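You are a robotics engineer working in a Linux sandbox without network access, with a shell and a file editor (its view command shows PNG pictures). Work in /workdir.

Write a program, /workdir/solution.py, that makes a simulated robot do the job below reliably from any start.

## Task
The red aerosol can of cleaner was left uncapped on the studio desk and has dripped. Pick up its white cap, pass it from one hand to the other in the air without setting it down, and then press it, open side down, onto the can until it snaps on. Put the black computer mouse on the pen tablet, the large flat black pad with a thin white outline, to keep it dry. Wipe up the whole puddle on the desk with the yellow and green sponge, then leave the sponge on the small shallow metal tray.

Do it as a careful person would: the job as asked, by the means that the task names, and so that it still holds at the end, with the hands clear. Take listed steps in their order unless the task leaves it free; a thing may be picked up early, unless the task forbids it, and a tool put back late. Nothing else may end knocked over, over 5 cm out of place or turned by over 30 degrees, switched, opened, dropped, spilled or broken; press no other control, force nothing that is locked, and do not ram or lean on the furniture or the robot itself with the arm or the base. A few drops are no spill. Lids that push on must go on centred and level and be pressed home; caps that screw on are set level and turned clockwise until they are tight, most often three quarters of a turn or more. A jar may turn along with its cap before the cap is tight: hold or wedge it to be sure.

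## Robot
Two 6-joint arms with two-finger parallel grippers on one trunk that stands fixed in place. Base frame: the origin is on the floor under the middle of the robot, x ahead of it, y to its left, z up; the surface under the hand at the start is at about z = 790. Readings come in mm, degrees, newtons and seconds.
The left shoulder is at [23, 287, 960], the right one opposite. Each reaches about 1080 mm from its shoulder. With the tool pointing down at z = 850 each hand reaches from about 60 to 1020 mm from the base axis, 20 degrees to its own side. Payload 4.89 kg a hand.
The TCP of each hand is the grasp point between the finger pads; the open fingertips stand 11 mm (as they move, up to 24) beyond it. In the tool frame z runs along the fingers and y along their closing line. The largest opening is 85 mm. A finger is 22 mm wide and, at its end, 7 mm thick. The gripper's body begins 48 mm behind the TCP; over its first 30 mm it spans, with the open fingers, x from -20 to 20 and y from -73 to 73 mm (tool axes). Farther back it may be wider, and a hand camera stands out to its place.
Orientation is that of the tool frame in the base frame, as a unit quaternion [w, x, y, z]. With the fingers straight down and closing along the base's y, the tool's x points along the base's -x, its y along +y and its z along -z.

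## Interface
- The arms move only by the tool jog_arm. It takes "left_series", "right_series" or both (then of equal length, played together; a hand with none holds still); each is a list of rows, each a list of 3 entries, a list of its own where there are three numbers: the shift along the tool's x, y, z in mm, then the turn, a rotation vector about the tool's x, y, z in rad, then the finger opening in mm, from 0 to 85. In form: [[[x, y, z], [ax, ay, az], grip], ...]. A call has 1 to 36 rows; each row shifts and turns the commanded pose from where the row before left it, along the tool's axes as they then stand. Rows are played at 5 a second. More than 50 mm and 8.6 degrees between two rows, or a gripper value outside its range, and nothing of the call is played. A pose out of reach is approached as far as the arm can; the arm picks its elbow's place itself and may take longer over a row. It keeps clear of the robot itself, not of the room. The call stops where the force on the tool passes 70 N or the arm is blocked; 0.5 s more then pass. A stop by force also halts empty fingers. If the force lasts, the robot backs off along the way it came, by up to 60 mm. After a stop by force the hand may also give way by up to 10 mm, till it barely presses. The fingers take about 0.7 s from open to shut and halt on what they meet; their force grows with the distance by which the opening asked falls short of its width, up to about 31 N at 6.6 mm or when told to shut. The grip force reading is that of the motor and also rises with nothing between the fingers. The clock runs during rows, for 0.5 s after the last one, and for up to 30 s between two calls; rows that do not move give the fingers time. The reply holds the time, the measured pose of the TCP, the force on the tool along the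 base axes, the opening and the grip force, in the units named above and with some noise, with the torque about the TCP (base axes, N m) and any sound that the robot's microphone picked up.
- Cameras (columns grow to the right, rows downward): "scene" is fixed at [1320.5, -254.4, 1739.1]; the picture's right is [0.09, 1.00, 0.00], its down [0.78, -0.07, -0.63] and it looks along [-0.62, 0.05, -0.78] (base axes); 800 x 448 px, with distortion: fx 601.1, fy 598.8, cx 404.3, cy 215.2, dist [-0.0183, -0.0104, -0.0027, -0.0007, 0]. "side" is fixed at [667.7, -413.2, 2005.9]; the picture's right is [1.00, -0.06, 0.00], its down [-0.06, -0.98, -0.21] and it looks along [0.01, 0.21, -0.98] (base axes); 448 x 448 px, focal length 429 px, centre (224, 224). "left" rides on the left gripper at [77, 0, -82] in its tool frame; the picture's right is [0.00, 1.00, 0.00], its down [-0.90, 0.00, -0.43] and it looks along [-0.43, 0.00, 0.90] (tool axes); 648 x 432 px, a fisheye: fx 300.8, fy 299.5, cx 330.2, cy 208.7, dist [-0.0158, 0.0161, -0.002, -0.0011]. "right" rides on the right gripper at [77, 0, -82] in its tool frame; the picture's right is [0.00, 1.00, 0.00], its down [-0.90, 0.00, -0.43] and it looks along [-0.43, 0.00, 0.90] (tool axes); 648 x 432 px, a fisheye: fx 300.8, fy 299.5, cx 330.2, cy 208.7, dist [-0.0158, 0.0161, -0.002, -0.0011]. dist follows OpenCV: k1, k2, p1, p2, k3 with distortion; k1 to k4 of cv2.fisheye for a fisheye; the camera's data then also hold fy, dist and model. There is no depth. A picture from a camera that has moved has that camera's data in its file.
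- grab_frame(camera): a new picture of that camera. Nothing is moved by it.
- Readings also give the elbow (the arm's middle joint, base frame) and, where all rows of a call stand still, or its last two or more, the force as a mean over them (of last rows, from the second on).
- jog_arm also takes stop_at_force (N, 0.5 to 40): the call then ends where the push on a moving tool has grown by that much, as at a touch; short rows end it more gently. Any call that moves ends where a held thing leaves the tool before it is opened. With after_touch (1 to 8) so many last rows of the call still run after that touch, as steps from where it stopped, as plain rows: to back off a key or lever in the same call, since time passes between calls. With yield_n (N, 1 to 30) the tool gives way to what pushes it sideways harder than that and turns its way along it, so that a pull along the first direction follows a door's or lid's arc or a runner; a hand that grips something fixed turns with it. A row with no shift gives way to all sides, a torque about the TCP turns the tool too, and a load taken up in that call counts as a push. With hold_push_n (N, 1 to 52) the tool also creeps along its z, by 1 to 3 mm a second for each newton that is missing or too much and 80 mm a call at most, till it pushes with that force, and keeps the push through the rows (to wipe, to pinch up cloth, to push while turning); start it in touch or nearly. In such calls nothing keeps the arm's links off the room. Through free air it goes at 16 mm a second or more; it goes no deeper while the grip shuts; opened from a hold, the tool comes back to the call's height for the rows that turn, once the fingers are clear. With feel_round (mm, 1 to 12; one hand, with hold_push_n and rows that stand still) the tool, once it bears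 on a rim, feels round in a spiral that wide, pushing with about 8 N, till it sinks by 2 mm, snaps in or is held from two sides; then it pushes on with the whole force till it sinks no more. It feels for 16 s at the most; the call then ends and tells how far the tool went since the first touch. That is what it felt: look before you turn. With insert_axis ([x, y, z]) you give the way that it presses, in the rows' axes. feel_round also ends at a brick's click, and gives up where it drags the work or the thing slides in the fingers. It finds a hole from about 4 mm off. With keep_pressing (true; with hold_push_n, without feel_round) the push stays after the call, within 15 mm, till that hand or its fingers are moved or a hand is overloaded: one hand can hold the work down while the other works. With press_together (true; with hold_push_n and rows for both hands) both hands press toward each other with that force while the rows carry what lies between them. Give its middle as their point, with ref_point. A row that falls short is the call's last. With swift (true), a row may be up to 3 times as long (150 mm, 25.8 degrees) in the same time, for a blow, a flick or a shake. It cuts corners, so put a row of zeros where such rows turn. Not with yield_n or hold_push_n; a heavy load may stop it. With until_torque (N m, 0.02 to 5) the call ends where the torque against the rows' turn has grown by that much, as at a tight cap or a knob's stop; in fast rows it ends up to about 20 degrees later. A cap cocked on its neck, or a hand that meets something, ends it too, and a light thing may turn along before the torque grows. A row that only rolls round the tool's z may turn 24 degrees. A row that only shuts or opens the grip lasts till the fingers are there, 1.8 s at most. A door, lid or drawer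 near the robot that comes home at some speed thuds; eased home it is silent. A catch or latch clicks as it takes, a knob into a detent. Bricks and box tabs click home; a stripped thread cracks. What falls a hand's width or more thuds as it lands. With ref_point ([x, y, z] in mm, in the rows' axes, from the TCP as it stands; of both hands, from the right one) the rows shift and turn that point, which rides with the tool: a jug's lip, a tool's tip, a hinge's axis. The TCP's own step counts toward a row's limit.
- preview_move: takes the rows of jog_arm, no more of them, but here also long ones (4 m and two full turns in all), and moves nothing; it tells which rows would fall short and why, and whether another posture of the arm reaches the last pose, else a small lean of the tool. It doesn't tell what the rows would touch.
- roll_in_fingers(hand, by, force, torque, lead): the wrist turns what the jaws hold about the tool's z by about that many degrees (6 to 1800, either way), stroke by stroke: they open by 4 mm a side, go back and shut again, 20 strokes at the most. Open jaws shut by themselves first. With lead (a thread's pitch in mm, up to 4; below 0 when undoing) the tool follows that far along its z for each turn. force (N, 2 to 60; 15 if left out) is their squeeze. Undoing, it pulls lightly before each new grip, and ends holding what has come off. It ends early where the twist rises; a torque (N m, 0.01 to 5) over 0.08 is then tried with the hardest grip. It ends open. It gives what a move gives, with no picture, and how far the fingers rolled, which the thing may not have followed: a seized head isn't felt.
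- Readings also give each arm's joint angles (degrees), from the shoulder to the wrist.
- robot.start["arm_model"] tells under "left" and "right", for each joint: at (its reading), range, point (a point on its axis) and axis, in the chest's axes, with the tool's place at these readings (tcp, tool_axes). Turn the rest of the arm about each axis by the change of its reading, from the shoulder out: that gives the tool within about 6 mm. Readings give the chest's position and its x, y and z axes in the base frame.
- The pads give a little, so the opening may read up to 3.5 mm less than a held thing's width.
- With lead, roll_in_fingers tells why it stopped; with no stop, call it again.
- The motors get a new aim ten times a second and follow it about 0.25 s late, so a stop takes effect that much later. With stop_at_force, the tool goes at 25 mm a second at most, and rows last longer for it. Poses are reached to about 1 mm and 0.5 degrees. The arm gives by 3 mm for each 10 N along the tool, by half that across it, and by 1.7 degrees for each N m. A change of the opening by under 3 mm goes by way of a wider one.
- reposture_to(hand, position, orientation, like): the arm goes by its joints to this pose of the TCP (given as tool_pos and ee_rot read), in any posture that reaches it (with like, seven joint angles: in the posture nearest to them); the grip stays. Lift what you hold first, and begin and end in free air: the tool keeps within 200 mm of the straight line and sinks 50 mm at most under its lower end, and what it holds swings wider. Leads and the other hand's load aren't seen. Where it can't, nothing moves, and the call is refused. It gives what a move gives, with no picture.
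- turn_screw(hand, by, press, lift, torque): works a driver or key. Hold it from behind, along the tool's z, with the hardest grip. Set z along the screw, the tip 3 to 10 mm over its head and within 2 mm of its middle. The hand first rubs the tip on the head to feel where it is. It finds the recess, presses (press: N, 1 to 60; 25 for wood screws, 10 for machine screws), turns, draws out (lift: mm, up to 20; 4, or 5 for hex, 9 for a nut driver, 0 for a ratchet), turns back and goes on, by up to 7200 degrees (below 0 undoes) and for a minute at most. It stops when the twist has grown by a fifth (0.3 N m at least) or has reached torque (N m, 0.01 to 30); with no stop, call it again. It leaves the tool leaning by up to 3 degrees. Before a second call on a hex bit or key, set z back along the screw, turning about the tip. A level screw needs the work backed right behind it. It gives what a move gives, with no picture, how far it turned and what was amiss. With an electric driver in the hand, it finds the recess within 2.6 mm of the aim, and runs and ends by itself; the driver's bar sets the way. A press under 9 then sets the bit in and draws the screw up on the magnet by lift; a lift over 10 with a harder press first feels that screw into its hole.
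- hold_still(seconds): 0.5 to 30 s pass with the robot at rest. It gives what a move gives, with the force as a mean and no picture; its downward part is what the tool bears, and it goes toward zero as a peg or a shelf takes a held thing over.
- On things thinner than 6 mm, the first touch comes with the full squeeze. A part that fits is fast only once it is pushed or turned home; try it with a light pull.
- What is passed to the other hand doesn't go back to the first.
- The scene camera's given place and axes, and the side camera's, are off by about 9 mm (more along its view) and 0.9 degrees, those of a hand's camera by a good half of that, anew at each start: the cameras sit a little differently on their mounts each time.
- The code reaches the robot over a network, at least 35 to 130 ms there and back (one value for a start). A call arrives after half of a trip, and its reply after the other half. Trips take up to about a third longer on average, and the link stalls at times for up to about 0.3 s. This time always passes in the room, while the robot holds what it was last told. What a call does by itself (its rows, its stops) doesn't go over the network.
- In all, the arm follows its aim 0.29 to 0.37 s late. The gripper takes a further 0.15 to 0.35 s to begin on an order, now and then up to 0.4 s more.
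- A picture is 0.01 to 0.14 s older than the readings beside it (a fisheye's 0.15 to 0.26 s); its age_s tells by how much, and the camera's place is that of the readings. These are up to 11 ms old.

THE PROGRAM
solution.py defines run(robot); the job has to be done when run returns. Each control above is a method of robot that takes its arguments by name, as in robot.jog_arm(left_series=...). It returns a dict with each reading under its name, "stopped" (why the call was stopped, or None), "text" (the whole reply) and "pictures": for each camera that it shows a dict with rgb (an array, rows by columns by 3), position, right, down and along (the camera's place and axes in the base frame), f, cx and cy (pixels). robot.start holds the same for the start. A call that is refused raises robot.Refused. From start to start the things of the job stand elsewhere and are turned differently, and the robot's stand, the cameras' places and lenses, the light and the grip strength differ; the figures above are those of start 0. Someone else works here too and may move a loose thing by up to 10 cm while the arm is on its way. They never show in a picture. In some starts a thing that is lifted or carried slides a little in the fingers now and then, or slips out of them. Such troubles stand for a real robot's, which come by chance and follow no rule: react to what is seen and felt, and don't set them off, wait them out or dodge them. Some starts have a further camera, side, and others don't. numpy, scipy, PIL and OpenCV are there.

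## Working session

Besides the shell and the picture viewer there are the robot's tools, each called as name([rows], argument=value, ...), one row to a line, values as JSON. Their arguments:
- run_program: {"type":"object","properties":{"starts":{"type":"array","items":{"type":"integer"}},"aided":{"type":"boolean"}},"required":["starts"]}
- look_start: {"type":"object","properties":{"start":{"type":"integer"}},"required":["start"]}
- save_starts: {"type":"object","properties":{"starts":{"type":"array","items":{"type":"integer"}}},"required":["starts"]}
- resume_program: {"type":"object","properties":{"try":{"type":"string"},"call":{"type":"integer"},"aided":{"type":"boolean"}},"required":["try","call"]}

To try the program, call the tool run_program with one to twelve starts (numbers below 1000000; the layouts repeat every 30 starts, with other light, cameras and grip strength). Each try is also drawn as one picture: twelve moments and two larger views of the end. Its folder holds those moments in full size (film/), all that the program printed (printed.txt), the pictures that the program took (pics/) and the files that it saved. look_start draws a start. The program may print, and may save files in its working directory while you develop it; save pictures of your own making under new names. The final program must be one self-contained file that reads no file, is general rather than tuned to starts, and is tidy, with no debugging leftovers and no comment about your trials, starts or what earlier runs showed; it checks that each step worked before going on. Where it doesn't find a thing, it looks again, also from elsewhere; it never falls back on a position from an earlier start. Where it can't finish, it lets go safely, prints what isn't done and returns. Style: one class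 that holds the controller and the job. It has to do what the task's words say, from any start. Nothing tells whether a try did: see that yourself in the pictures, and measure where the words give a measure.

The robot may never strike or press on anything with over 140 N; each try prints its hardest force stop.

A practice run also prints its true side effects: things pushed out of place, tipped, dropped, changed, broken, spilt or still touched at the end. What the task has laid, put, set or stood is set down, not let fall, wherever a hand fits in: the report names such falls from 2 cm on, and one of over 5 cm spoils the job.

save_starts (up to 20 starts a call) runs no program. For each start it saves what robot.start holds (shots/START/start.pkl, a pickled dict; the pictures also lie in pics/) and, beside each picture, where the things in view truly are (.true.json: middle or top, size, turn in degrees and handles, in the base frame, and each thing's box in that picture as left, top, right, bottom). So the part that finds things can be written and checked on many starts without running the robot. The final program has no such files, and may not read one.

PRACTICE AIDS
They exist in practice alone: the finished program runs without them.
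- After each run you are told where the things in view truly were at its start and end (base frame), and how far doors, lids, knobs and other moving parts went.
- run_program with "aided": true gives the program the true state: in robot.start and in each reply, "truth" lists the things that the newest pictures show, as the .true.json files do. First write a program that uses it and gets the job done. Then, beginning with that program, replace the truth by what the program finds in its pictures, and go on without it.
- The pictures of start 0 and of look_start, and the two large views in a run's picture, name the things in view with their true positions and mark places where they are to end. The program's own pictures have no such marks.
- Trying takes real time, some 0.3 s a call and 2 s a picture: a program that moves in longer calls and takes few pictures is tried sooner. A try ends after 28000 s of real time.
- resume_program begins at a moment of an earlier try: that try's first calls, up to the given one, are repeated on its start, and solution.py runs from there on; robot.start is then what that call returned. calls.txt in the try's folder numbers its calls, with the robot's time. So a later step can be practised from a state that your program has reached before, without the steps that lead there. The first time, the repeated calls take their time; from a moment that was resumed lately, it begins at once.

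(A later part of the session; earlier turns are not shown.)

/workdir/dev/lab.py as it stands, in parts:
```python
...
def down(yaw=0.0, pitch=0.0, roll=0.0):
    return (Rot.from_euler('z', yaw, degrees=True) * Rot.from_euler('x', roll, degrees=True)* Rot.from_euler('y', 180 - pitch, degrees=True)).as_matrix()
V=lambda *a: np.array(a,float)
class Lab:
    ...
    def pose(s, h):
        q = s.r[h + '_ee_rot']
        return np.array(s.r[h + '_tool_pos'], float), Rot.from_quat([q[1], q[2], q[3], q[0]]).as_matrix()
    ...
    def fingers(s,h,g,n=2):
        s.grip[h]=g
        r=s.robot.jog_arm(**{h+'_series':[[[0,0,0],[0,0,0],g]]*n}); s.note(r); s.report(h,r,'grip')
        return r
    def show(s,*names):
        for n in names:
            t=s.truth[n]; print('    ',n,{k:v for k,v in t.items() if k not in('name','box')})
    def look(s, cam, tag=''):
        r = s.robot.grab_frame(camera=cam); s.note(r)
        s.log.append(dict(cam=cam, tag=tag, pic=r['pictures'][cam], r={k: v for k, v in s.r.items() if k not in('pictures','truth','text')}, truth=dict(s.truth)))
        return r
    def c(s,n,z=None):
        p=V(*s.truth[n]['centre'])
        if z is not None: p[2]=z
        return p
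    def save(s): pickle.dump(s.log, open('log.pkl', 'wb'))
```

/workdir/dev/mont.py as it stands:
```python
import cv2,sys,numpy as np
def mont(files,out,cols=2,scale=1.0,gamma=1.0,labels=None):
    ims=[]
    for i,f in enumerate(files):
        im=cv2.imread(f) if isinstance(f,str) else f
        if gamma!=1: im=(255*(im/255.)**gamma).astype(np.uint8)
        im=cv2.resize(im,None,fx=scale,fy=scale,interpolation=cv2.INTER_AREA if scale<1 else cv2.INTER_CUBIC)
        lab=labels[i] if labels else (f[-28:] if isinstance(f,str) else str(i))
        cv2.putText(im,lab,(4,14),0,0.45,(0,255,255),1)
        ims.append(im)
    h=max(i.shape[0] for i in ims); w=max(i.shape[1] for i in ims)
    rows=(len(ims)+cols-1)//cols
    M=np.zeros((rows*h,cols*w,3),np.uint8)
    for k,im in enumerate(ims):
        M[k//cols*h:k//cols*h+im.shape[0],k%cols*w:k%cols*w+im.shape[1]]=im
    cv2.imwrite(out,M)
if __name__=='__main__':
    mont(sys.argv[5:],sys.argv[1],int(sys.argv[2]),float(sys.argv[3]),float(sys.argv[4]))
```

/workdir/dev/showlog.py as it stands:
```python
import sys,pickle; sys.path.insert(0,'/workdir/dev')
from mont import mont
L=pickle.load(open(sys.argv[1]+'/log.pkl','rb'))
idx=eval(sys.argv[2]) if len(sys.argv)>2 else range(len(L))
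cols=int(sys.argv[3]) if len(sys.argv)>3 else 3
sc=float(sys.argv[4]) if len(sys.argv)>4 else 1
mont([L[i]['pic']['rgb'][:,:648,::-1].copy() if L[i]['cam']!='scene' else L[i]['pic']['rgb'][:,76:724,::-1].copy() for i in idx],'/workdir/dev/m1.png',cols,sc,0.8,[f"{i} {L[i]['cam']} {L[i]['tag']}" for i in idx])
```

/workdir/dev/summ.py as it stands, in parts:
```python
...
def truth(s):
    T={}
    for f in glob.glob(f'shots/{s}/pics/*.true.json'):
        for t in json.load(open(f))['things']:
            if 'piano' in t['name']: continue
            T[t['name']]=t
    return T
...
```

run_program(starts=[7], aided=true)

```text
start 7: the program ran to its end; ended at 86 s after 50 calls; force stops 0; side effects: none; picture: runs/005_start7/film.png
truly, at the start (base frame, mm): lid middle [580.0, -80.0, 816.0], turned -90.0 degrees; oven cleaner can middle [692.0, -66.0, 887.0], turned -15.0 degrees; computer mouse middle [544.0, 275.0, 811.0], turned -147.0 degrees; pen tablet middle [740.0, -390.0, 794.0], turned -87.0 degrees; bench sponge middle [720.0, 60.0, 806.0]; parts tray middle [530.0, -191.0, 797.0], turned -61.0 degrees; stage piano d sharp five key middle [477.0, 146.0, 736.0], turned to -0.0 degrees (shut 0.0, open 3.0); stage piano c sharp five key middle [477.0, 174.0, 736.0], turned to -0.0 degrees (shut 0.0, open 3.0); stage piano f sharp five key middle [477.0, 104.0, 736.0], turned to -0.0 degrees (shut 0.0, open 3.0); stage piano a sharp four key middle [477.0, 216.0, 736.0], turned to -0.0 degrees (shut 0.0, open 3.0); stage piano g sharp five key middle [477.0, 77.0, 736.0], turned to -0.0 degrees (shut 0.0, open 3.0); stage piano g sharp four key middle [477.0, 243.0, 736.0], turned to -0.0 degrees (shut 0.0, open 3.0); stage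 piano d five key middle [442.0, 160.0, 728.0], turned to -0.0 degrees (shut 0.0, open 3.0); stage piano a sharp five key middle [477.0, 51.0, 736.0], turned to -0.0 degrees (shut 0.0, open 3.0); stage piano e five key middle [441.0, 134.0, 728.0], turned to -0.0 degrees (shut 0.0, open 3.0); stage piano c five key middle [441.0, 186.0, 728.0], turned to -0.0 degrees (shut 0.0, open 3.0)
truly, at the end (base frame, mm): lid middle [580.0, -80.0, 816.0], turned -90.0 degrees; oven cleaner can middle [692.0, -66.0, 887.0], turned -15.0 degrees; computer mouse middle [548.0, 279.0, 811.0], turned -146.0 degrees; pen tablet middle [740.0, -390.0, 794.0], turned -87.0 degrees; bench sponge middle [531.0, -191.0, 820.0]; parts tray middle [530.0, -191.0, 797.0], turned -61.0 degrees; stage piano g sharp five key middle [477.0, 77.0, 736.0], turned to -0.0 degrees (shut 0.0, open 3.0); stage piano a sharp five key middle [477.0, 51.0, 736.0], turned to -0.0 degrees (shut 0.0, open 3.0); stage piano f sharp five key middle [477.0, 104.0, 736.0], turned to -0.0 degrees (shut 0.0, open 3.0); stage piano c sharp six key middle [477.0, 9.0, 736.0], turned to -0.0 degrees (shut 0.0, open 3.0); stage piano d sharp five key middle [477.0, 146.0, 736.0], turned to -0.0 degrees (shut 0.0, open 3.0); stage piano d sharp six key middle [477.0, -19.0, 736.0], turned to -0.0 degrees (shut 0.0, open 3.0); workstation b five key middle [878.0, 80.0, 854.0], turned to -0.0 degrees (shut 0.0, open 3.0); stage piano c sharp five key middle [477.0, 174.0, 736.0], turned to -0.0 degrees (shut 0.0, open 3.0); workstation c six key middle [879.0, 61.0, 854.0], turned to -0.0 degrees (shut 0.0, open 3.0); workstation a five key middle [877.0, 105.0, 854.0], turned to -0.0 degrees (shut 0.0, open 3.0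)
truly, parts that move: stage piano d sharp five key turns from 0 (shut) to 3 (open) degrees: -0 at the start, -0 to -0 on the way, -0 at the end; stage piano c sharp five key turns from 0 (shut) to 3 (open) degrees: -0 at the start, -0 to -0 on the way, -0 at the end; stage piano f sharp five key turns from 0 (shut) to 3 (open) degrees: -0 at the start, -0 to -0 on the way, -0 at the end; stage piano a sharp four key turns from 0 (shut) to 3 (open) degrees: -0 at the start, -0 to -0 on the way, -0 at the end; stage piano g sharp five key turns from 0 (shut) to 3 (open) degrees: -0 at the start, -0 to -0 on the way, -0 at the end; stage piano g sharp four key turns from 0 (shut) to 3 (open) degrees: -0 at the start, -0 to -0 on the way, -0 at the end; stage piano d five key turns from 0 (shut) to 3 (open) degrees: -0 at the start, -0 to -0 on the way, -0 at the end; stage piano a sharp five key turns from 0 (shut) to 3 (open) degrees: -0 at the start, -0 to -0 on the way, -0 at the end
ght p [ 531.2 -191.4  851.8] err [ 1.2 -0.4  1.8] [ 0.02 -0.41 -0.02] F [-0.1, -0.3, 2.6] T [0.02, 0.0, -0.04] open 7.8 10.5 J [11.1, 17.0, 0.0, 117.3, 134.7, 90.0, 72.1] None t 76.4 {}
     bench sponge {'centre': [533.0, -191.0, 819.0], 'corners': [[580.0, -210.0, 815.0], [544.0, -142.0, 814.0], [486.0, -172.0, 813.0], [522.0, -241.0, 814.0]], 'top_z': 840.0}
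     parts tray {'centre': [530.0, -191.0, 797.0], 'size': [94.0, 70.0, 14.0], 'yaw': -61.0, 'tilt': 0, 'foot_top_z': [790.0, 804.0]}
 right p [ 531.8 -191.1  845.4] err [ 1.8 -0.1 30.4] [ 0.02 -0.41 -0.02] F [-0.1, 0.1, 4.4] T [0.01, 0.03, -0.01] open 7.8 10.5 J [11.1, 17.6, 0.0, 117.6, 135.7, 90.0, 72.1] stopped in row 1 (right hand): the force on the tool changed by as much as was asked; the commanded pose now lies on the row's line, as far along as the tool got t 78.0 {'stopped in row 1 (right hand)': "the force on the tool changed by as much as was asked; the commanded pose now lies on the row's line, as far along as the tool got"}
     bench sponge {'centre': [533.0, -191.0, 815.0], 'corners': [[580.0, -210.0, 813.0], [544.0, -141.0, 811.0], [486.0, -172.0, 810.0], [522.0, -240.0, 813.0]], 'top_z': 837.0}
     parts tray {'centre': [530.0, -191.0, 797.0], 'size': [94.0, 70.0, 14.0], 'yaw': -61.0, 'tilt': 0, 'foot_top_z': [790.0, 804.0]}
grip right p [ 531.7 -191.1  845.5] err [-0.1  0.   0.1] [0. 0. 0.] F [-0.2, -0.2, 0.4] T [0.02, -0.02, 0.01] open 84.9 0.1 J [11.1, 17.6, 0.0, 117.6, 135.7, 90.1, 72.2] None t 80.4 {}
     bench sponge {'centre': [531.0, -191.0, 820.0], 'corners': [[579.0, -216.0, 807.0], [536.0, -138.0, 807.0], [484.0, -167.0, 807.0], [527.0, -245.0, 807.0]], 'top_z': 836.0}
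     parts tray {'centre': [530.0, -191.0, 797.0], 'size': [94.0, 70.0, 14.0], 'yaw': -61.0, 'tilt': 0, 'foot_top_z': [790.0, 804.0]}
 right p [ 531.1 -191.   943.4] err [-0.7  0.1 -2. ] [ 0.   -0.   -0.06] F [0.2, 0.7, 0.2] T [0.0, 0.0, 0.0] open 84.9 0.0 J [11.1, 8.8, 0.0, 111.1, 120.4, 90.1, 72.2] None t 82.2 {}
     bench sponge {'centre': [531.0, -191.0, 820.0], 'corners': [[579.0, -216.0, 807.0], [536.0, -138.0, 807.0], [484.0, -167.0, 807.0], [527.0, -245.0, 807.0]], 'top_z': 836.0}
     parts tray {'centre': [530.0, -191.0, 797.0], 'size': [94.0, 70.0, 14.0], 'yaw': -61.0, 'tilt': 0, 'foot_top_z': [790.0, 804.0]}
 right p [ 589.1   69.7 1050.1] err [ 0.1 -0.3  0.1] [-0.11  0.   -0.  ] F [0.1, 0.0, -0.5] T [0.02, 0.02, -0.01] open 84.5 0.1 J [32.1, 30.9, 0.0, 63.9, 94.7, 90.1, 32.1] None t 85.7 {}
```

```bash
cd /workdir; grep -v "oven clea" runs/005_start7/printed.txt | sed -e "s/'size': [^]]*], //" -e "s/J \[[^]]*\]//" | cut -c1-330 | head -48; python3 dev/showlog.py runs/005_start7 "range(17)" 5 0.7
```

```text
 left p [ 449.9  479.5 1149.8] err [-0.1 -0.5 -0.2] [0. 0. 0.] F [-0.3, -0.7, 0.7] T [-0.01, 0.01, -0.03] open 85.4 0.1  None t 3.4 {}
 right p [ 543.7  274.8 1050.2] err [-0.3 -0.2  0.2] [-0.31 -0.09  0.18] F [0.8, -0.3, 0.0] T [-0.01, 0.01, -0.01] open 84.9 0.1  None t 8.2 {}
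 right p [543.1 276.7 889.6] err [-0.9  1.7 -0.4] [ 0.36 -0.06 -0.23] F [0.3, 0.7, 0.5] T [-0.01, -0.02, -0.01] open 84.9 0.0  None t 10.4 {}
 right p [545.5 273.4 830.3] err [ 1.5 -1.6  0.3] [0.01 0.26 0.18] F [0.1, -0.3, -0.2] T [0.0, -0.01, 0.01] open 84.9 0.1  None t 11.9 {}
 right p [543.3 275.4 809.9] err [-0.7  0.4 -0.1] [-0.31 -0.09 -0.23] F [0.5, 0.2, -0.1] T [-0.03, 0.01, -0.01] open 84.9 0.1  None t 13.1 {}
grip right p [543.3 275.4 810.1] err [-0.7  0.4  0.1] [-0.21 -0.15 -0.23] F [-0.3, -0.4, 0.3] T [0.05, -0.03, -0.01] open 73.2 25.4  None t 15.5 {}
     computer mouse {'centre': [544.0, 275.0, 811.0], 'yaw': -147.0, 'tilt': 0, 'foot_top_z': [790.0, 832.0]}
 right p [543.1 276.4 869.7] err [-0.9  1.4 -0.3] [-0.11 -0.2  -0.23] F [-0.2, -1.4, 0.9] T [0.03, 0.02, -0.02] open 0.0 20.7  stopped in row 3 (right hand): the held thing left the tool; the commanded pose is now the measured one t 17.5 {'stopped in row 3 (right hand)': 'the held thing left the tool; the commanded pose is now t
     computer mouse {'centre': [548.0, 279.0, 811.0], 'yaw': -146.0, 'tilt': 0, 'foot_top_z': [790.0, 832.0]}
 right p [ 543.   276.1 1039.8] err [-0.1 -0.3  0.1] [0. 0. 0.] F [-0.5, -0.4, 0.6] T [-0.01, -0.03, 0.01] open 0.0 20.9  None t 19.8 {}
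     computer mouse {'centre': [548.0, 279.0, 811.0], 'yaw': -146.0, 'tilt': 0, 'foot_top_z': [790.0, 832.0]}
 right p [ 739.9 -389.4 1040.6] err [-0.1  0.6  0.6] [ 0.11 -0.11 -0.11] F [0.5, 0.4, -1.0] T [0.01, 0.01, 0.0] open 0.0 20.8  None t 25.6 {}
     computer mouse {'centre': [548.0, 279.0, 811.0], 'yaw': -146.0, 'tilt': 0, 'foot_top_z': [790.0, 832.0]}
 right p [ 739.9 -390.   829.7] err [-0.1  0.  -0.3] [-0.11  0.11 -0.11] F [0.3, 0.5, 0.7] T [-0.01, 0.0, 0.02] open 0.0 21.3  None t 28.3 {}
     computer mouse {'centre': [548.0, 279.0, 811.0], 'yaw': -146.0, 'tilt': 0, 'foot_top_z': [790.0, 832.0]}
 right p [ 740.2 -390.1  821.6] err [ 0.2 -0.1 11.6] [-0.23  0.23 -0.11] F [-0.3, -0.1, 0.8] T [-0.03, 0.0, 0.01] open 0.0 21.3  stopped in row 1 (right hand): the force on the tool changed by as much as was asked; the commanded pose now lies on the row's line, as far along as the tool got t 29.7 {'stopped in row 1 (right hand)'
     computer mouse {'centre': [548.0, 279.0, 811.0], 'yaw': -146.0, 'tilt': 0, 'foot_top_z': [790.0, 832.0]}
grip right p [ 740.2 -390.1  821.7] err [0.  0.  0.1] [0. 0. 0.] F [-0.7, 0.1, -0.3] T [0.01, 0.02, -0.01] open 85.4 0.1  None t 31.9 {}
     computer mouse {'centre': [548.0, 279.0, 811.0], 'yaw': -146.0, 'tilt': 0, 'foot_top_z': [790.0, 832.0]}
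 right p [ 739.4 -389.8 1052.3] err [-0.8  0.3  0.7] [0. 0. 0.] F [-0.2, 0.4, 0.2] T [0.01, 0.0, 0.0] open 85.4 0.1  None t 34.5 {}
     computer mouse {'centre': [548.0, 279.0, 811.0], 'yaw': -146.0, 'tilt': 0, 'foot_top_z': [790.0, 832.0]}
 right p [ 717.5   58.9 1050.9] err [-2.5 -1.1  0.9] [-0.   -0.16  0.08] F [-0.1, 0.3, 0.2] T [0.02, 0.04, 0.03] open 85.4 0.1  None t 39.0 {}
 right p [720.8  60.7 888.9] err [ 0.8  0.7 -1.1] [-0.   -0.16  0.  ] F [0.6, -0.4, -0.4] T [0.0, 0.03, 0.0] open 85.4 0.0  None t 41.2 {}
 right p [719.8  59.5 824.1] err [-0.2 -0.5  0.1] [0.24 0.24 0.  ] F [0.0, 0.3, 0.2] T [0.01, 0.04, 0.02] open 85.4 0.0  None t 42.9 {}
grip right p [720.5  60.  830. ] err [0.5 0.  6. ] [ 0.32 -0.    0.  ] F [-0.6, -0.4, 9.7] T [0.0, 0.06, -0.02] open 19.1 25.6  None t 46.8 {}
     bench sponge {'centre': [720.0, 60.0, 806.0], 'corners': [[752.0, 21.0, 796.0], [752.0, 100.0, 795.0], [688.0, 100.0, 796.0], [688.0, 21.0, 797.0]], 'top_z': 824.0}
 right p [720.3  59.7 865. ] err [ 0.3 -0.3  1. ] [0.08 0.08 0.16] F [0.1, 0.7, 0.2] T [0.04, -0.01, 0.0] open 7.8 10.7  None t 48.8 {}
     bench sponge {'centre': [719.0, 60.0, 830.0], 'corners': [[752.0, 22.0, 822.0], [750.0, 99.0, 824.0], [685.0, 98.0, 825.0], [686.0, 22.0, 824.0]], 'top_z': 851.0}
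 right p [563.6  29.9 849.7] err [-0.4 -0.1 -0.3] [0.08 0.08 0.  ] F [-0.3, -0.5, -0.3] T [0.02, 0.0, -0.02] open 7.8 11.1  None t 51.0 {}
 right p [564.6  30.2 843.4] err [ 0.6  0.2 28.4] [0.08 0.08 0.16] F [-0.9, -0.2, 2.6] T [0.01, -0.01, 0.01] open 7.8 10.6  stopped in row 2 (right hand): the force on the tool changed by as much as was asked; the commanded pose now lies on the row's line, as far along as the tool got t 52.7 {'stopped in row 2 (right hand)': "th
     bench sponge {'centre': [562.0, 31.0, 810.0], 'corners': [[595.0, -8.0, 802.0], [594.0, 70.0, 803.0], [529.0, 68.0, 805.0], [530.0, -8.0, 805.0]], 'top_z': 830.0}
 right p [564.  118.7 841.8] err [-0.6 -1.5 -1.6] [-0.32 -0.   -0.16] F [0.2, -3.4, 5.3] T [-0.09, 0.01, 0.01] open 7.8 11.1  None t 55.1 {}
     bench sponge {'centre': [562.0, 117.0, 809.0], 'corners': [[595.0, 78.0, 805.0], [594.0, 155.0, 798.0], [528.0, 152.0, 801.0], [530.0, 78.0, 807.0]], 'top_z': 831.0}
 right p [563.3 119.7 968.9] err [-0.7  1.  -2.9] [0. 0. 0.] F [0.3, -0.2, -0.2] T [0.02, 0.03, -0.05] open 7.8 11.0  None t 57.1 {}
 right p [614.7  30.7 849.5] err [ 0.7  0.7 -0.5] [ 0.24 -0.08  0.  ] F [-0.2, -0.1, 0.4] T [0.03, -0.03, 0.01] open 7.8 10.5  None t 59.6 {}
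 right p [615.   30.8 843.1] err [ 1.   0.8 28.1] [ 0.24 -0.08  0.  ] F [-0.2, 0.2, 2.8] T [0.02, -0.01, 0.04] open 7.8 10.2  stopped in row 1 (right hand): the force on the tool changed by as much as was asked; the commanded pose now lies on the row's line, as far along as the tool got t 61.0 {'stopped in row 1 (right hand)': "
     bench sponge {'centre': [614.0, 31.0, 810.0], 'corners': [[647.0, -7.0, 802.0], [646.0, 71.0, 803.0], [580.0, 69.0, 804.0], [581.0, -8.0, 804.0]], 'top_z': 830.0}
 right p [615.2 119.8 841.5] err [ 0.2 -1.  -1.6] [-0.32 -0.16 -0.  ] F [0.1, -2.9, 5.2] T [-0.09, 0.02, -0.01] open 7.8 10.1  None t 63.4 {}
     bench sponge {'centre': [613.0, 118.0, 809.0], 'corners': [[647.0, 79.0, 805.0], [645.0, 155.0, 798.0], [579.0, 153.0, 801.0], [581.0, 79.0, 807.0]], 'top_z': 831.0}
 right p [615.3 120.5 969. ] err [ 0.1  0.7 -2.5] [0.24 0.24 0.  ] F [0.3, 0.1, -0.2] T [0.0, 0.05, -0.02] open 7.8 10.4  None t 65.4 {}
 right p [ 615.4  118.8 1048.5] err [ 0.2 -1.  -3. ] [0.24 0.24 0.  ] F [-1.5, 0.5, -1.0] T [0.02, 0.04, 0.0] open 7.8 11.3  None t 67.2 {}
 right p [ 529.6 -189.3 1040.2] err [-0.4  1.7  0.2] [ 0.02  0.26 -0.08] F [-0.5, 0.2, -0.5] T [0.03, 0.0, 0.03] open 7.8 10.5  None t 74.0 {}
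 right p [ 531.2 -191.4  851.8] err [ 1.2 -0.4  1.8] [ 0.02 -0.41 -0.02] F [-0.1, -0.3, 2.6] T [0.02, 0.0, -0.04] open 7.8 10.5  None t 76.4 {}
     bench sponge {'centre': [533.0, -191.0, 819.0], 'corners': [[580.0, -210.0, 815.0], [544.0, -142.0, 814.0], [486.0, -172.0, 813.0], [522.0, -241.0, 814.0]], 'top_z': 840.0}
     parts tray {'centre': [530.0, -191.0, 797.0], 'yaw': -61.0, 'tilt': 0, 'foot_top_z': [790.0, 804.0]}
 right p [ 531.8 -191.1  845.4] err [ 1.8 -0.1 30.4] [ 0.02 -0.41 -0.02] F [-0.1, 0.1, 4.4] T [0.01, 0.03, -0.01] open 7.8 10.5  stopped in row 1 (right hand): the force on the tool changed by as much as was asked; the commanded pose now lies on the row's line, as far along as the tool got t 78.0 {'stopped in row 1 (right hand)'
     bench sponge {'centre': [533.0, -191.0, 815.0], 'corners': [[580.0, -210.0, 813.0], [544.0, -141.0, 811.0], [486.0, -172.0, 810.0], [522.0, -240.0, 813.0]], 'top_z': 837.0}
     parts tray {'centre': [530.0, -191.0, 797.0], 'yaw': -61.0, 'tilt': 0, 'foot_top_z': [790.0, 804.0]}
```

View /workdir/dev/m1.png

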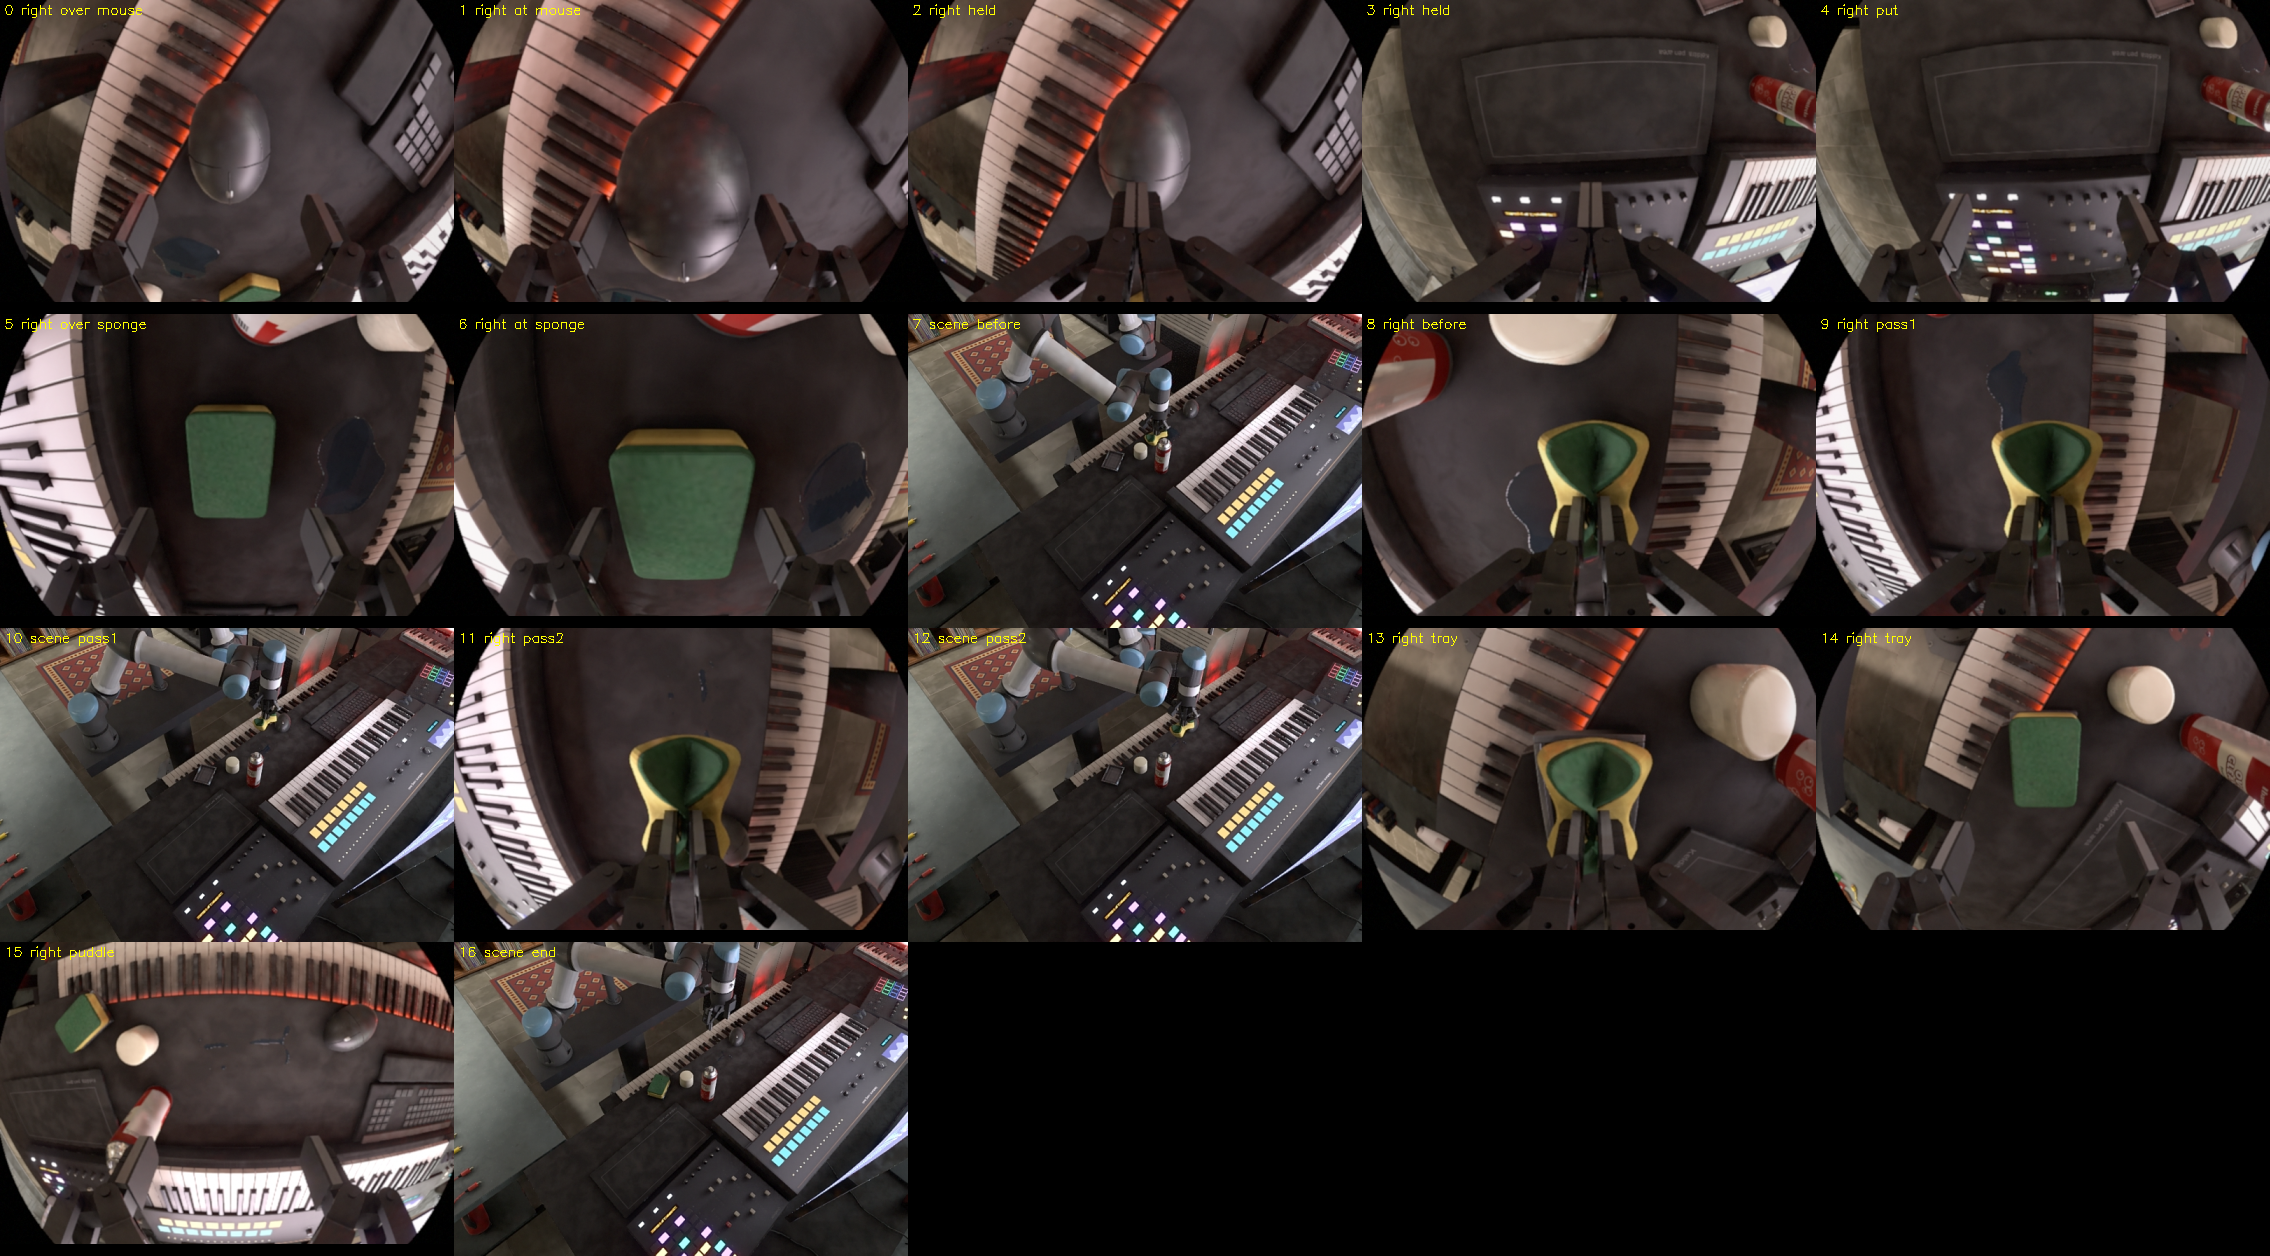

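```bash
cd /workdir; cat >> dev/lab.py <<'E'
CAN='oven cleaner can'; M='computer mouse'; S='bench sponge'; T='parts tray'; TAB='pen tablet'
class L2(Lab):
    def move(s,t,rel=False,**kw):
        for h in t: 
            if not rel: s.cmd[h]=s.pose(h)
        return super().move(t,**kw)
    def shift(s,h,d,**kw):
        return s.move({h:(s.cmd[h][0]+V(*d),s.cmd[h][1])},rel=True,**kw)
def near(yaw,ref,period=180): return ref+(yaw-ref+period/2)%period-period/2
E
cat > solution.py <<'E'
import sys; sys.path.insert(0,'/workdir/dev')
from lab import *
def run(robot):
    j=L2(robot); h='left'
    j.move({h:(j.c(M,1050),down(near(j.truth[M]['yaw']-90,0)))})
    for z,g in ((810,0),(810,0),(807,0),(813,0),(817,0),(810,68)):
        print('=====',z,g)
        j.look(h); yaw=near(j.truth[M]['yaw']-90,0)
        j.move({h:(j.c(M,850),down(yaw))})
        j.move({h:(j.c(M,z),down(yaw))})
        j.fingers(h,g); j.show(M)
        r=j.shift(h,(0,0,15)); j.show(M)
        if not r['stopped']: r=j.shift(h,(0,0,60)); j.show(M)
        if not r['stopped']: r=j.shift(h,(60,-40,0)); j.show(M)
        if not r['stopped']: r=j.shift(h,(-60,40,0)); j.show(M)
        if not r['stopped']: j.shift(h,(0,0,-65)); j.shift(h,(0,0,-15),stop_at_force=3); j.show(M)
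        j.fingers(h,85); j.show(M)
        j.shift(h,(0,0,50))
    j.save()
E
```

```text
(no output)
```

run_program(starts=[7,2], aided=true)

```text
start 7: the program ran to its end; ended at 94 s after 62 calls; force stops 0; side effects: bench sponge was laid on the spill, not wiped over it; picture: runs/006_start7/film.png
truly, at the start (base frame, mm): lid middle [580.0, -80.0, 816.0], turned -90.0 degrees; oven cleaner can middle [692.0, -66.0, 887.0], turned -15.0 degrees; computer mouse middle [544.0, 275.0, 811.0], turned -147.0 degrees; pen tablet middle [740.0, -390.0, 794.0], turned -87.0 degrees; bench sponge middle [720.0, 60.0, 806.0]; parts tray middle [530.0, -191.0, 797.0], turned -61.0 degrees; stage piano d sharp five key middle [477.0, 146.0, 736.0], turned to -0.0 degrees (shut 0.0, open 3.0); stage piano c sharp five key middle [477.0, 174.0, 736.0], turned to -0.0 degrees (shut 0.0, open 3.0); stage piano f sharp five key middle [477.0, 104.0, 736.0], turned to -0.0 degrees (shut 0.0, open 3.0); stage piano a sharp four key middle [477.0, 216.0, 736.0], turned to -0.0 degrees (shut 0.0, open 3.0); stage piano g sharp five key middle [477.0, 77.0, 736.0], turned to -0.0 degrees (shut 0.0, open 3.0); stage piano g sharp four key middle [477.0, 243.0, 736.0], turned to -0.0 degrees (shut 0.0, open 3.0); stage piano d five key middle [442.0, 160.0, 728.0], turned to -0.0 degrees (shut 0.0, open 3.0); stage piano a sharp five key middle [477.0, 51.0, 736.0], turned to -0.0 degrees (shut 0.0, open 3.0); stage piano e five key middle [441.0, 134.0, 728.0], turned to -0.0 degrees (shut 0.0, open 3.0); stage piano c five key middle [441.0, 186.0, 728.0], turned to -0.0 degrees (shut 0.0, open 3.0)
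truly, at the end (base frame, mm): lid middle [580.0, -80.0, 816.0], turned -90.0 degrees; oven cleaner can middle [692.0, -66.0, 887.0], turned -15.0 degrees; computer mouse middle [581.0, 256.0, 811.0], turned -147.0 degrees; pen tablet middle [740.0, -390.0, 794.0], turned -87.0 degrees; bench sponge middle [720.0, 60.0, 806.0]; parts tray middle [530.0, -191.0, 797.0], turned -61.0 degrees; stage piano f sharp four key middle [477.0, 269.0, 736.0], turned to -0.0 degrees (shut 0.0, open 3.0); stage piano g sharp four key middle [477.0, 243.0, 736.0], turned to -0.0 degrees (shut 0.0, open 3.0); stage piano a sharp four key middle [477.0, 216.0, 736.0], turned to -0.0 degrees (shut 0.0, open 3.0); stage piano d sharp four key middle [477.0, 311.0, 736.0], turned to -0.0 degrees (shut 0.0, open 3.0); stage piano c sharp four key middle [477.0, 339.0, 736.0], turned to -0.0 degrees (shut 0.0, open 3.0); stage piano c sharp five key middle [477.0, 174.0, 736.0], turned to -0.0 degrees (shut 0.0, open 3.0); stage piano g four key middle [440.0, 255.0, 728.0], turned to -0.0 degrees (shut 0.0, open 3.0); stage piano f four key middle [440.0, 280.0, 728.0], turned to -0.0 degrees (shut 0.0, open 3.0); stage piano a four key middle [440.0, 230.0, 728.0], turned to -0.0 degrees (shut 0.0, open 3.0); stage piano d sharp five key middle [477.0, 146.0, 736.0], turned to -0.0 degrees (shut 0.0, open 3.0)
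truly, parts that move: stage piano d sharp five key turns from 0 (shut) to 3 (open) degrees: -0 at the start, -0 to -0 on the way, -0 at the end; stage piano c sharp five key turns from 0 (shut) to 3 (open) degrees: -0 at the start, -0 to -0 on the way, -0 at the end; stage piano f sharp five key turns from 0 (shut) to 3 (open) degrees: -0 at the start, -0 to -0 on the way, -0 at the end; stage piano a sharp four key turns from 0 (shut) to 3 (open) degrees: -0 at the start, -0 to -0 on the way, -0 at the end; stage piano g sharp five key turns from 0 (shut) to 3 (open) degrees: -0 at the start, -0 to -0 on the way, -0 at the end; stage piano g sharp four key turns from 0 (shut) to 3 (open) degrees: -0 at the start, -0 to -0 on the way, -0 at the end; stage piano d five key turns from 0 (shut) to 3 (open) degrees: -0 at the start, -0 to -0 on the way, -0 at the end; stage piano a sharp five key turns from 0 (shut) to 3 (open) degrees: -0 at the start, -0 to -0 on the way, -0 at the end
3.2 J [3.3, 22.4, 0.0, 114.5, 137.0, 90.0, -53.7] None t 83.1 {}
     computer mouse {'centre': [582.0, 256.0, 822.0], 'size': [74.0, 118.0, 42.0], 'yaw': -147.0, 'tilt': 0, 'foot_top_z': [801.0, 843.0]}
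 left p [581.5 255.9 884.9] err [-0.5 -1.1 -0.1] [ 0.1  -0.05  0.03] F [-0.8, -0.5, -1.5] T [0.02, 0.03, -0.01] open 72.0 13.0 J [3.3, 16.5, 0.0, 111.4, 127.9, 90.0, -53.7] None t 84.5 {}
     computer mouse {'centre': [582.0, 256.0, 882.0], 'size': [74.0, 118.0, 42.0], 'yaw': -147.0, 'tilt': 0, 'foot_top_z': [861.0, 903.0]}
 left p [641.8 216.1 884.5] err [-0.2 -0.9 -0.5] [ 0.1  -0.05  0.03] F [-0.3, -0.4, -1.5] T [0.0, 0.0, 0.01] open 72.0 12.9 J [6.8, 24.6, 0.0, 99.6, 124.2, 90.0, -50.2] None t 86.1 {}
     computer mouse {'centre': [642.0, 216.0, 882.0], 'size': [74.0, 118.0, 42.0], 'yaw': -147.0, 'tilt': 0, 'foot_top_z': [860.0, 903.0]}
 left p [581.5 256.6 884.2] err [-0.5 -0.4 -0.8] [ 0.1  -0.05  0.03] F [0.9, -0.3, -1.8] T [0.0, 0.02, 0.0] open 72.0 12.5 J [3.2, 16.5, 0.0, 111.5, 128.1, 90.0, -53.7] None t 87.7 {}
     computer mouse {'centre': [582.0, 256.0, 881.0], 'size': [74.0, 118.0, 42.0], 'yaw': -147.0, 'tilt': 0, 'foot_top_z': [860.0, 902.0]}
 left p [581.  256.6 819.6] err [-1.  -0.4 -0.4] [ 0.1  -0.05  0.03] F [-0.3, -0.3, -0.6] T [-0.04, -0.01, 0.0] open 72.0 13.0 J [3.3, 22.9, 0.0, 114.9, 137.9, 90.0, -53.7] None t 89.3 {}
 left p [581.  256.3 813.7] err [-1.  -0.7  8.7] [0.   0.   0.03] F [0.1, -0.9, 0.6] T [-0.06, 0.02, 0.01] open 72.0 13.1 J [3.2, 23.5, 0.0, 115.0, 138.6, 90.0, -53.7] stopped in row 1 (left hand): the force on the tool changed by as much as was asked; the commanded pose now lies on the row's line, as far along as the tool got t 90.6 {'stopped in row 1 (left hand)': "the force on the tool changed by as much as was asked; the commanded pose now lies on the row's line, as far along as the tool got"}
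     computer mouse {'centre': [581.0, 256.0, 811.0], 'size': [74.0, 118.0, 42.0], 'yaw': -147.0, 'tilt': 0, 'foot_top_z': [790.0, 832.0]}
grip left p [580.9 256.4 813.7] err [-0.1  0.1  0. ] [0. 0. 0.] F [-0.6, 0.3, -0.1] T [-0.01, 0.0, -0.02] open 85.3 0.1 J [3.2, 23.5, 0.0, 115.0, 138.6, 90.0, -53.7] None t 92.2 {}
     computer mouse {'centre': [581.0, 256.0, 811.0], 'size': [74.0, 118.0, 42.0], 'yaw': -147.0, 'tilt': 0, 'foot_top_z': [790.0, 832.0]}
 left p [581.9 256.7 863.7] err [0.9 0.4 0. ] [0. 0. 0.] F [-0.3, 0.1, -0.5] T [0.05, 0.01, 0.01] open 85.3 0.0 J [3.2, 18.4, 0.0, 112.6, 131.1, 90.0, -53.8] None t 93.6 {}

start 2: the program ran to its end; ended at 103 s after 73 calls; force stops 0; side effects: bench sponge was laid on the spill, not wiped over it; picture: runs/006_start2/film.png
truly, at the start (base frame, mm): lid middle [530.0, -80.0, 816.0], turned -90.0 degrees; oven cleaner can middle [673.0, -48.0, 887.0], turned -159.0 degrees; computer mouse middle [611.0, 277.0, 811.0], turned 172.0 degrees; pen tablet middle [690.0, -390.0, 794.0], turned -87.0 degrees; bench sponge middle [675.0, 92.0, 806.0]; parts tray middle [490.0, -436.0, 797.0], turned -9.0 degrees
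truly, at the end (base frame, mm): lid middle [530.0, -80.0, 816.0], turned -90.0 degrees; oven cleaner can middle [673.0, -48.0, 887.0], turned -159.0 degrees; computer mouse middle [615.0, 274.0, 811.0], turned 172.0 degrees; pen tablet middle [690.0, -390.0, 794.0], turned -87.0 degrees; bench sponge middle [675.0, 92.0, 806.0]; parts tray middle [490.0, -436.0, 797.0], turned -9.0 degrees; workstation a four key middle [827.0, 270.0, 854.0], turned to -0.0 degrees (shut 0.0, open 3.0); workstation g four key middle [827.0, 295.0, 854.0], turned to -0.0 degrees (shut 0.0, open 3.0); workstation b four key middle [828.0, 245.0, 854.0], turned to -0.0 degrees (shut 0.0, open 3.0); workstation f four key middle [828.0, 320.0, 854.0], turned to -0.0 degrees (shut 0.0, open 3.0); stage piano middle [496.0, 355.0, 691.0], turned -90.0 degrees; workstation c five key middle [829.0, 226.0, 854.0], turned to -0.0 degrees (shut 0.0, open 3.0); workstation e four key middle [829.0, 339.0, 854.0], turned to -0.0 degrees (shut 0.0, open 3.0); stage piano f sharp four key middle [427.0, 269.0, 736.0], turned to -0.0 degrees (shut 0.0, open 3.0); workstation d five key middle [829.0, 200.0, 854.0], turned to -0.0 degrees (shut 0.0, open 3.0); stage piano g sharp four key middle [427.0, 243.0, 736.0], turned to -0.0 degrees (shut 0.0, open 3.0)
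truly, parts that move: workstation a four key turns from 0 (shut) to 3 (open) degrees: -0 at the start, -0 to -0 on the way, -0 at the end; workstation g four key turns from 0 (shut) to 3 (open) degrees: -0 at the start, -0 to -0 on the way, -0 at the end; workstation b four key turns from 0 (shut) to 3 (open) degrees: -0 at the start, -0 to -0 on the way, -0 at the end; workstation f four key turns from 0 (shut) to 3 (open) degrees: -0 at the start, -0 to -0 on the way, -0 at the end; workstation c five key turns from 0 (shut) to 3 (open) degrees: -0 at the start, -0 to -0 on the way, -0 at the end; workstation e four key turns from 0 (shut) to 3 (open) degrees: -0 at the start, -0 to -0 on the way, -0 at the end; workstation d five key turns from 0 (shut) to 3 (open) degrees: -0 at the start, -0 to -0 on the way, -0 at the end; workstation d four key turns from 0 (shut) to 3 (open) degrees: -0 at the start, -0 to -0 on the way, -0 at the end
1.3, 25.2, 0.0, 109.9, 135.1, 90.1, 82.8] None t 92.3 {}
     computer mouse {'centre': [614.0, 274.0, 825.0], 'size': [74.0, 118.0, 42.0], 'yaw': 172.0, 'tilt': 0, 'foot_top_z': [804.0, 846.0]}
 left p [615.1 274.9 884.2] err [ 0.1  0.9 -0.8] [ 0.09  0.08 -0.51] F [-0.4, -0.7, -1.4] T [0.02, 0.05, -0.02] open 73.4 16.8 J [1.2, 19.7, 0.0, 106.9, 126.6, 90.1, 82.7] None t 93.7 {}
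     computer mouse {'centre': [615.0, 275.0, 885.0], 'size': [74.0, 118.0, 42.0], 'yaw': 172.0, 'tilt': 0, 'foot_top_z': [864.0, 906.0]}
 left p [674.8 234.1 884.3] err [-0.2  0.1 -0.7] [-0.09 -0.08 -0.44] F [0.2, 0.4, -1.1] T [0.0, -0.03, 0.01] open 73.4 17.3 J [4.7, 27.6, 0.0, 94.8, 122.6, 89.9, 86.3] None t 95.2 {}
     computer mouse {'centre': [675.0, 234.0, 885.0], 'size': [74.0, 118.0, 42.0], 'yaw': 172.0, 'tilt': 0, 'foot_top_z': [864.0, 906.0]}
 left p [613.5 274.3 884.6] err [-1.5  0.3 -0.4] [-0.09 -0.08 -0.44] F [0.2, 0.1, -1.8] T [-0.04, -0.01, 0.02] open 73.4 16.4 J [1.2, 19.5, 0.0, 107.2, 126.7, 89.9, 82.8] None t 96.7 {}
     computer mouse {'centre': [614.0, 274.0, 886.0], 'size': [74.0, 118.0, 42.0], 'yaw': 172.0, 'tilt': 0, 'foot_top_z': [864.0, 907.0]}
 left p [615.5 273.6 818.8] err [ 0.5 -0.4 -1.2] [-0.09 -0.08 -0.44] F [0.8, -1.1, -0.8] T [0.0, -0.01, 0.04] open 73.4 17.1 J [1.3, 25.9, 0.0, 110.0, 136.0, 89.9, 82.9] None t 98.3 {}
 left p [615.3 273.6 810. ] err [ 0.3 -0.4  5. ] [-0.16  0.01 -0.44] F [-0.9, -0.2, 0.9] T [-0.06, 0.05, 0.04] open 73.4 16.8 J [1.2, 26.8, 0.0, 110.4, 137.2, 89.9, 82.8] stopped in row 2 (left hand): the force on the tool changed by as much as was asked; the commanded pose now lies on the row's line, as far along as the tool got t 99.7 {'stopped in row 2 (left hand)': "the force on the tool changed by as much as was asked; the commanded pose now lies on the row's line, as far along as the tool got"}
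     computer mouse {'centre': [615.0, 274.0, 811.0], 'size': [74.0, 118.0, 42.0], 'yaw': 172.0, 'tilt': 0, 'foot_top_z': [790.0, 832.0]}
grip left p [615.3 273.6 810. ] err [0. 0. 0.] [ 0.07 -0.09  0.  ] F [0.2, -0.2, 0.4] T [0.0, 0.02, 0.03] open 85.0 0.1 J [1.2, 26.8, 0.0, 110.4, 137.2, 89.9, 82.8] None t 101.3 {}
     computer mouse {'centre': [615.0, 274.0, 811.0], 'size': [74.0, 118.0, 42.0], 'yaw': 172.0, 'tilt': 0, 'foot_top_z': [790.0, 832.0]}
 left p [615.5 272.9 858.7] err [ 0.2 -0.7 -1.3] [ 0.07 -0.09  0.  ] F [-0.4, -0.2, 0.3] T [0.03, -0.02, -0.02] open 85.0 0.1 J [1.3, 22.0, 0.0, 108.2, 130.3, 89.9, 82.9] None t 102.6 {}
```

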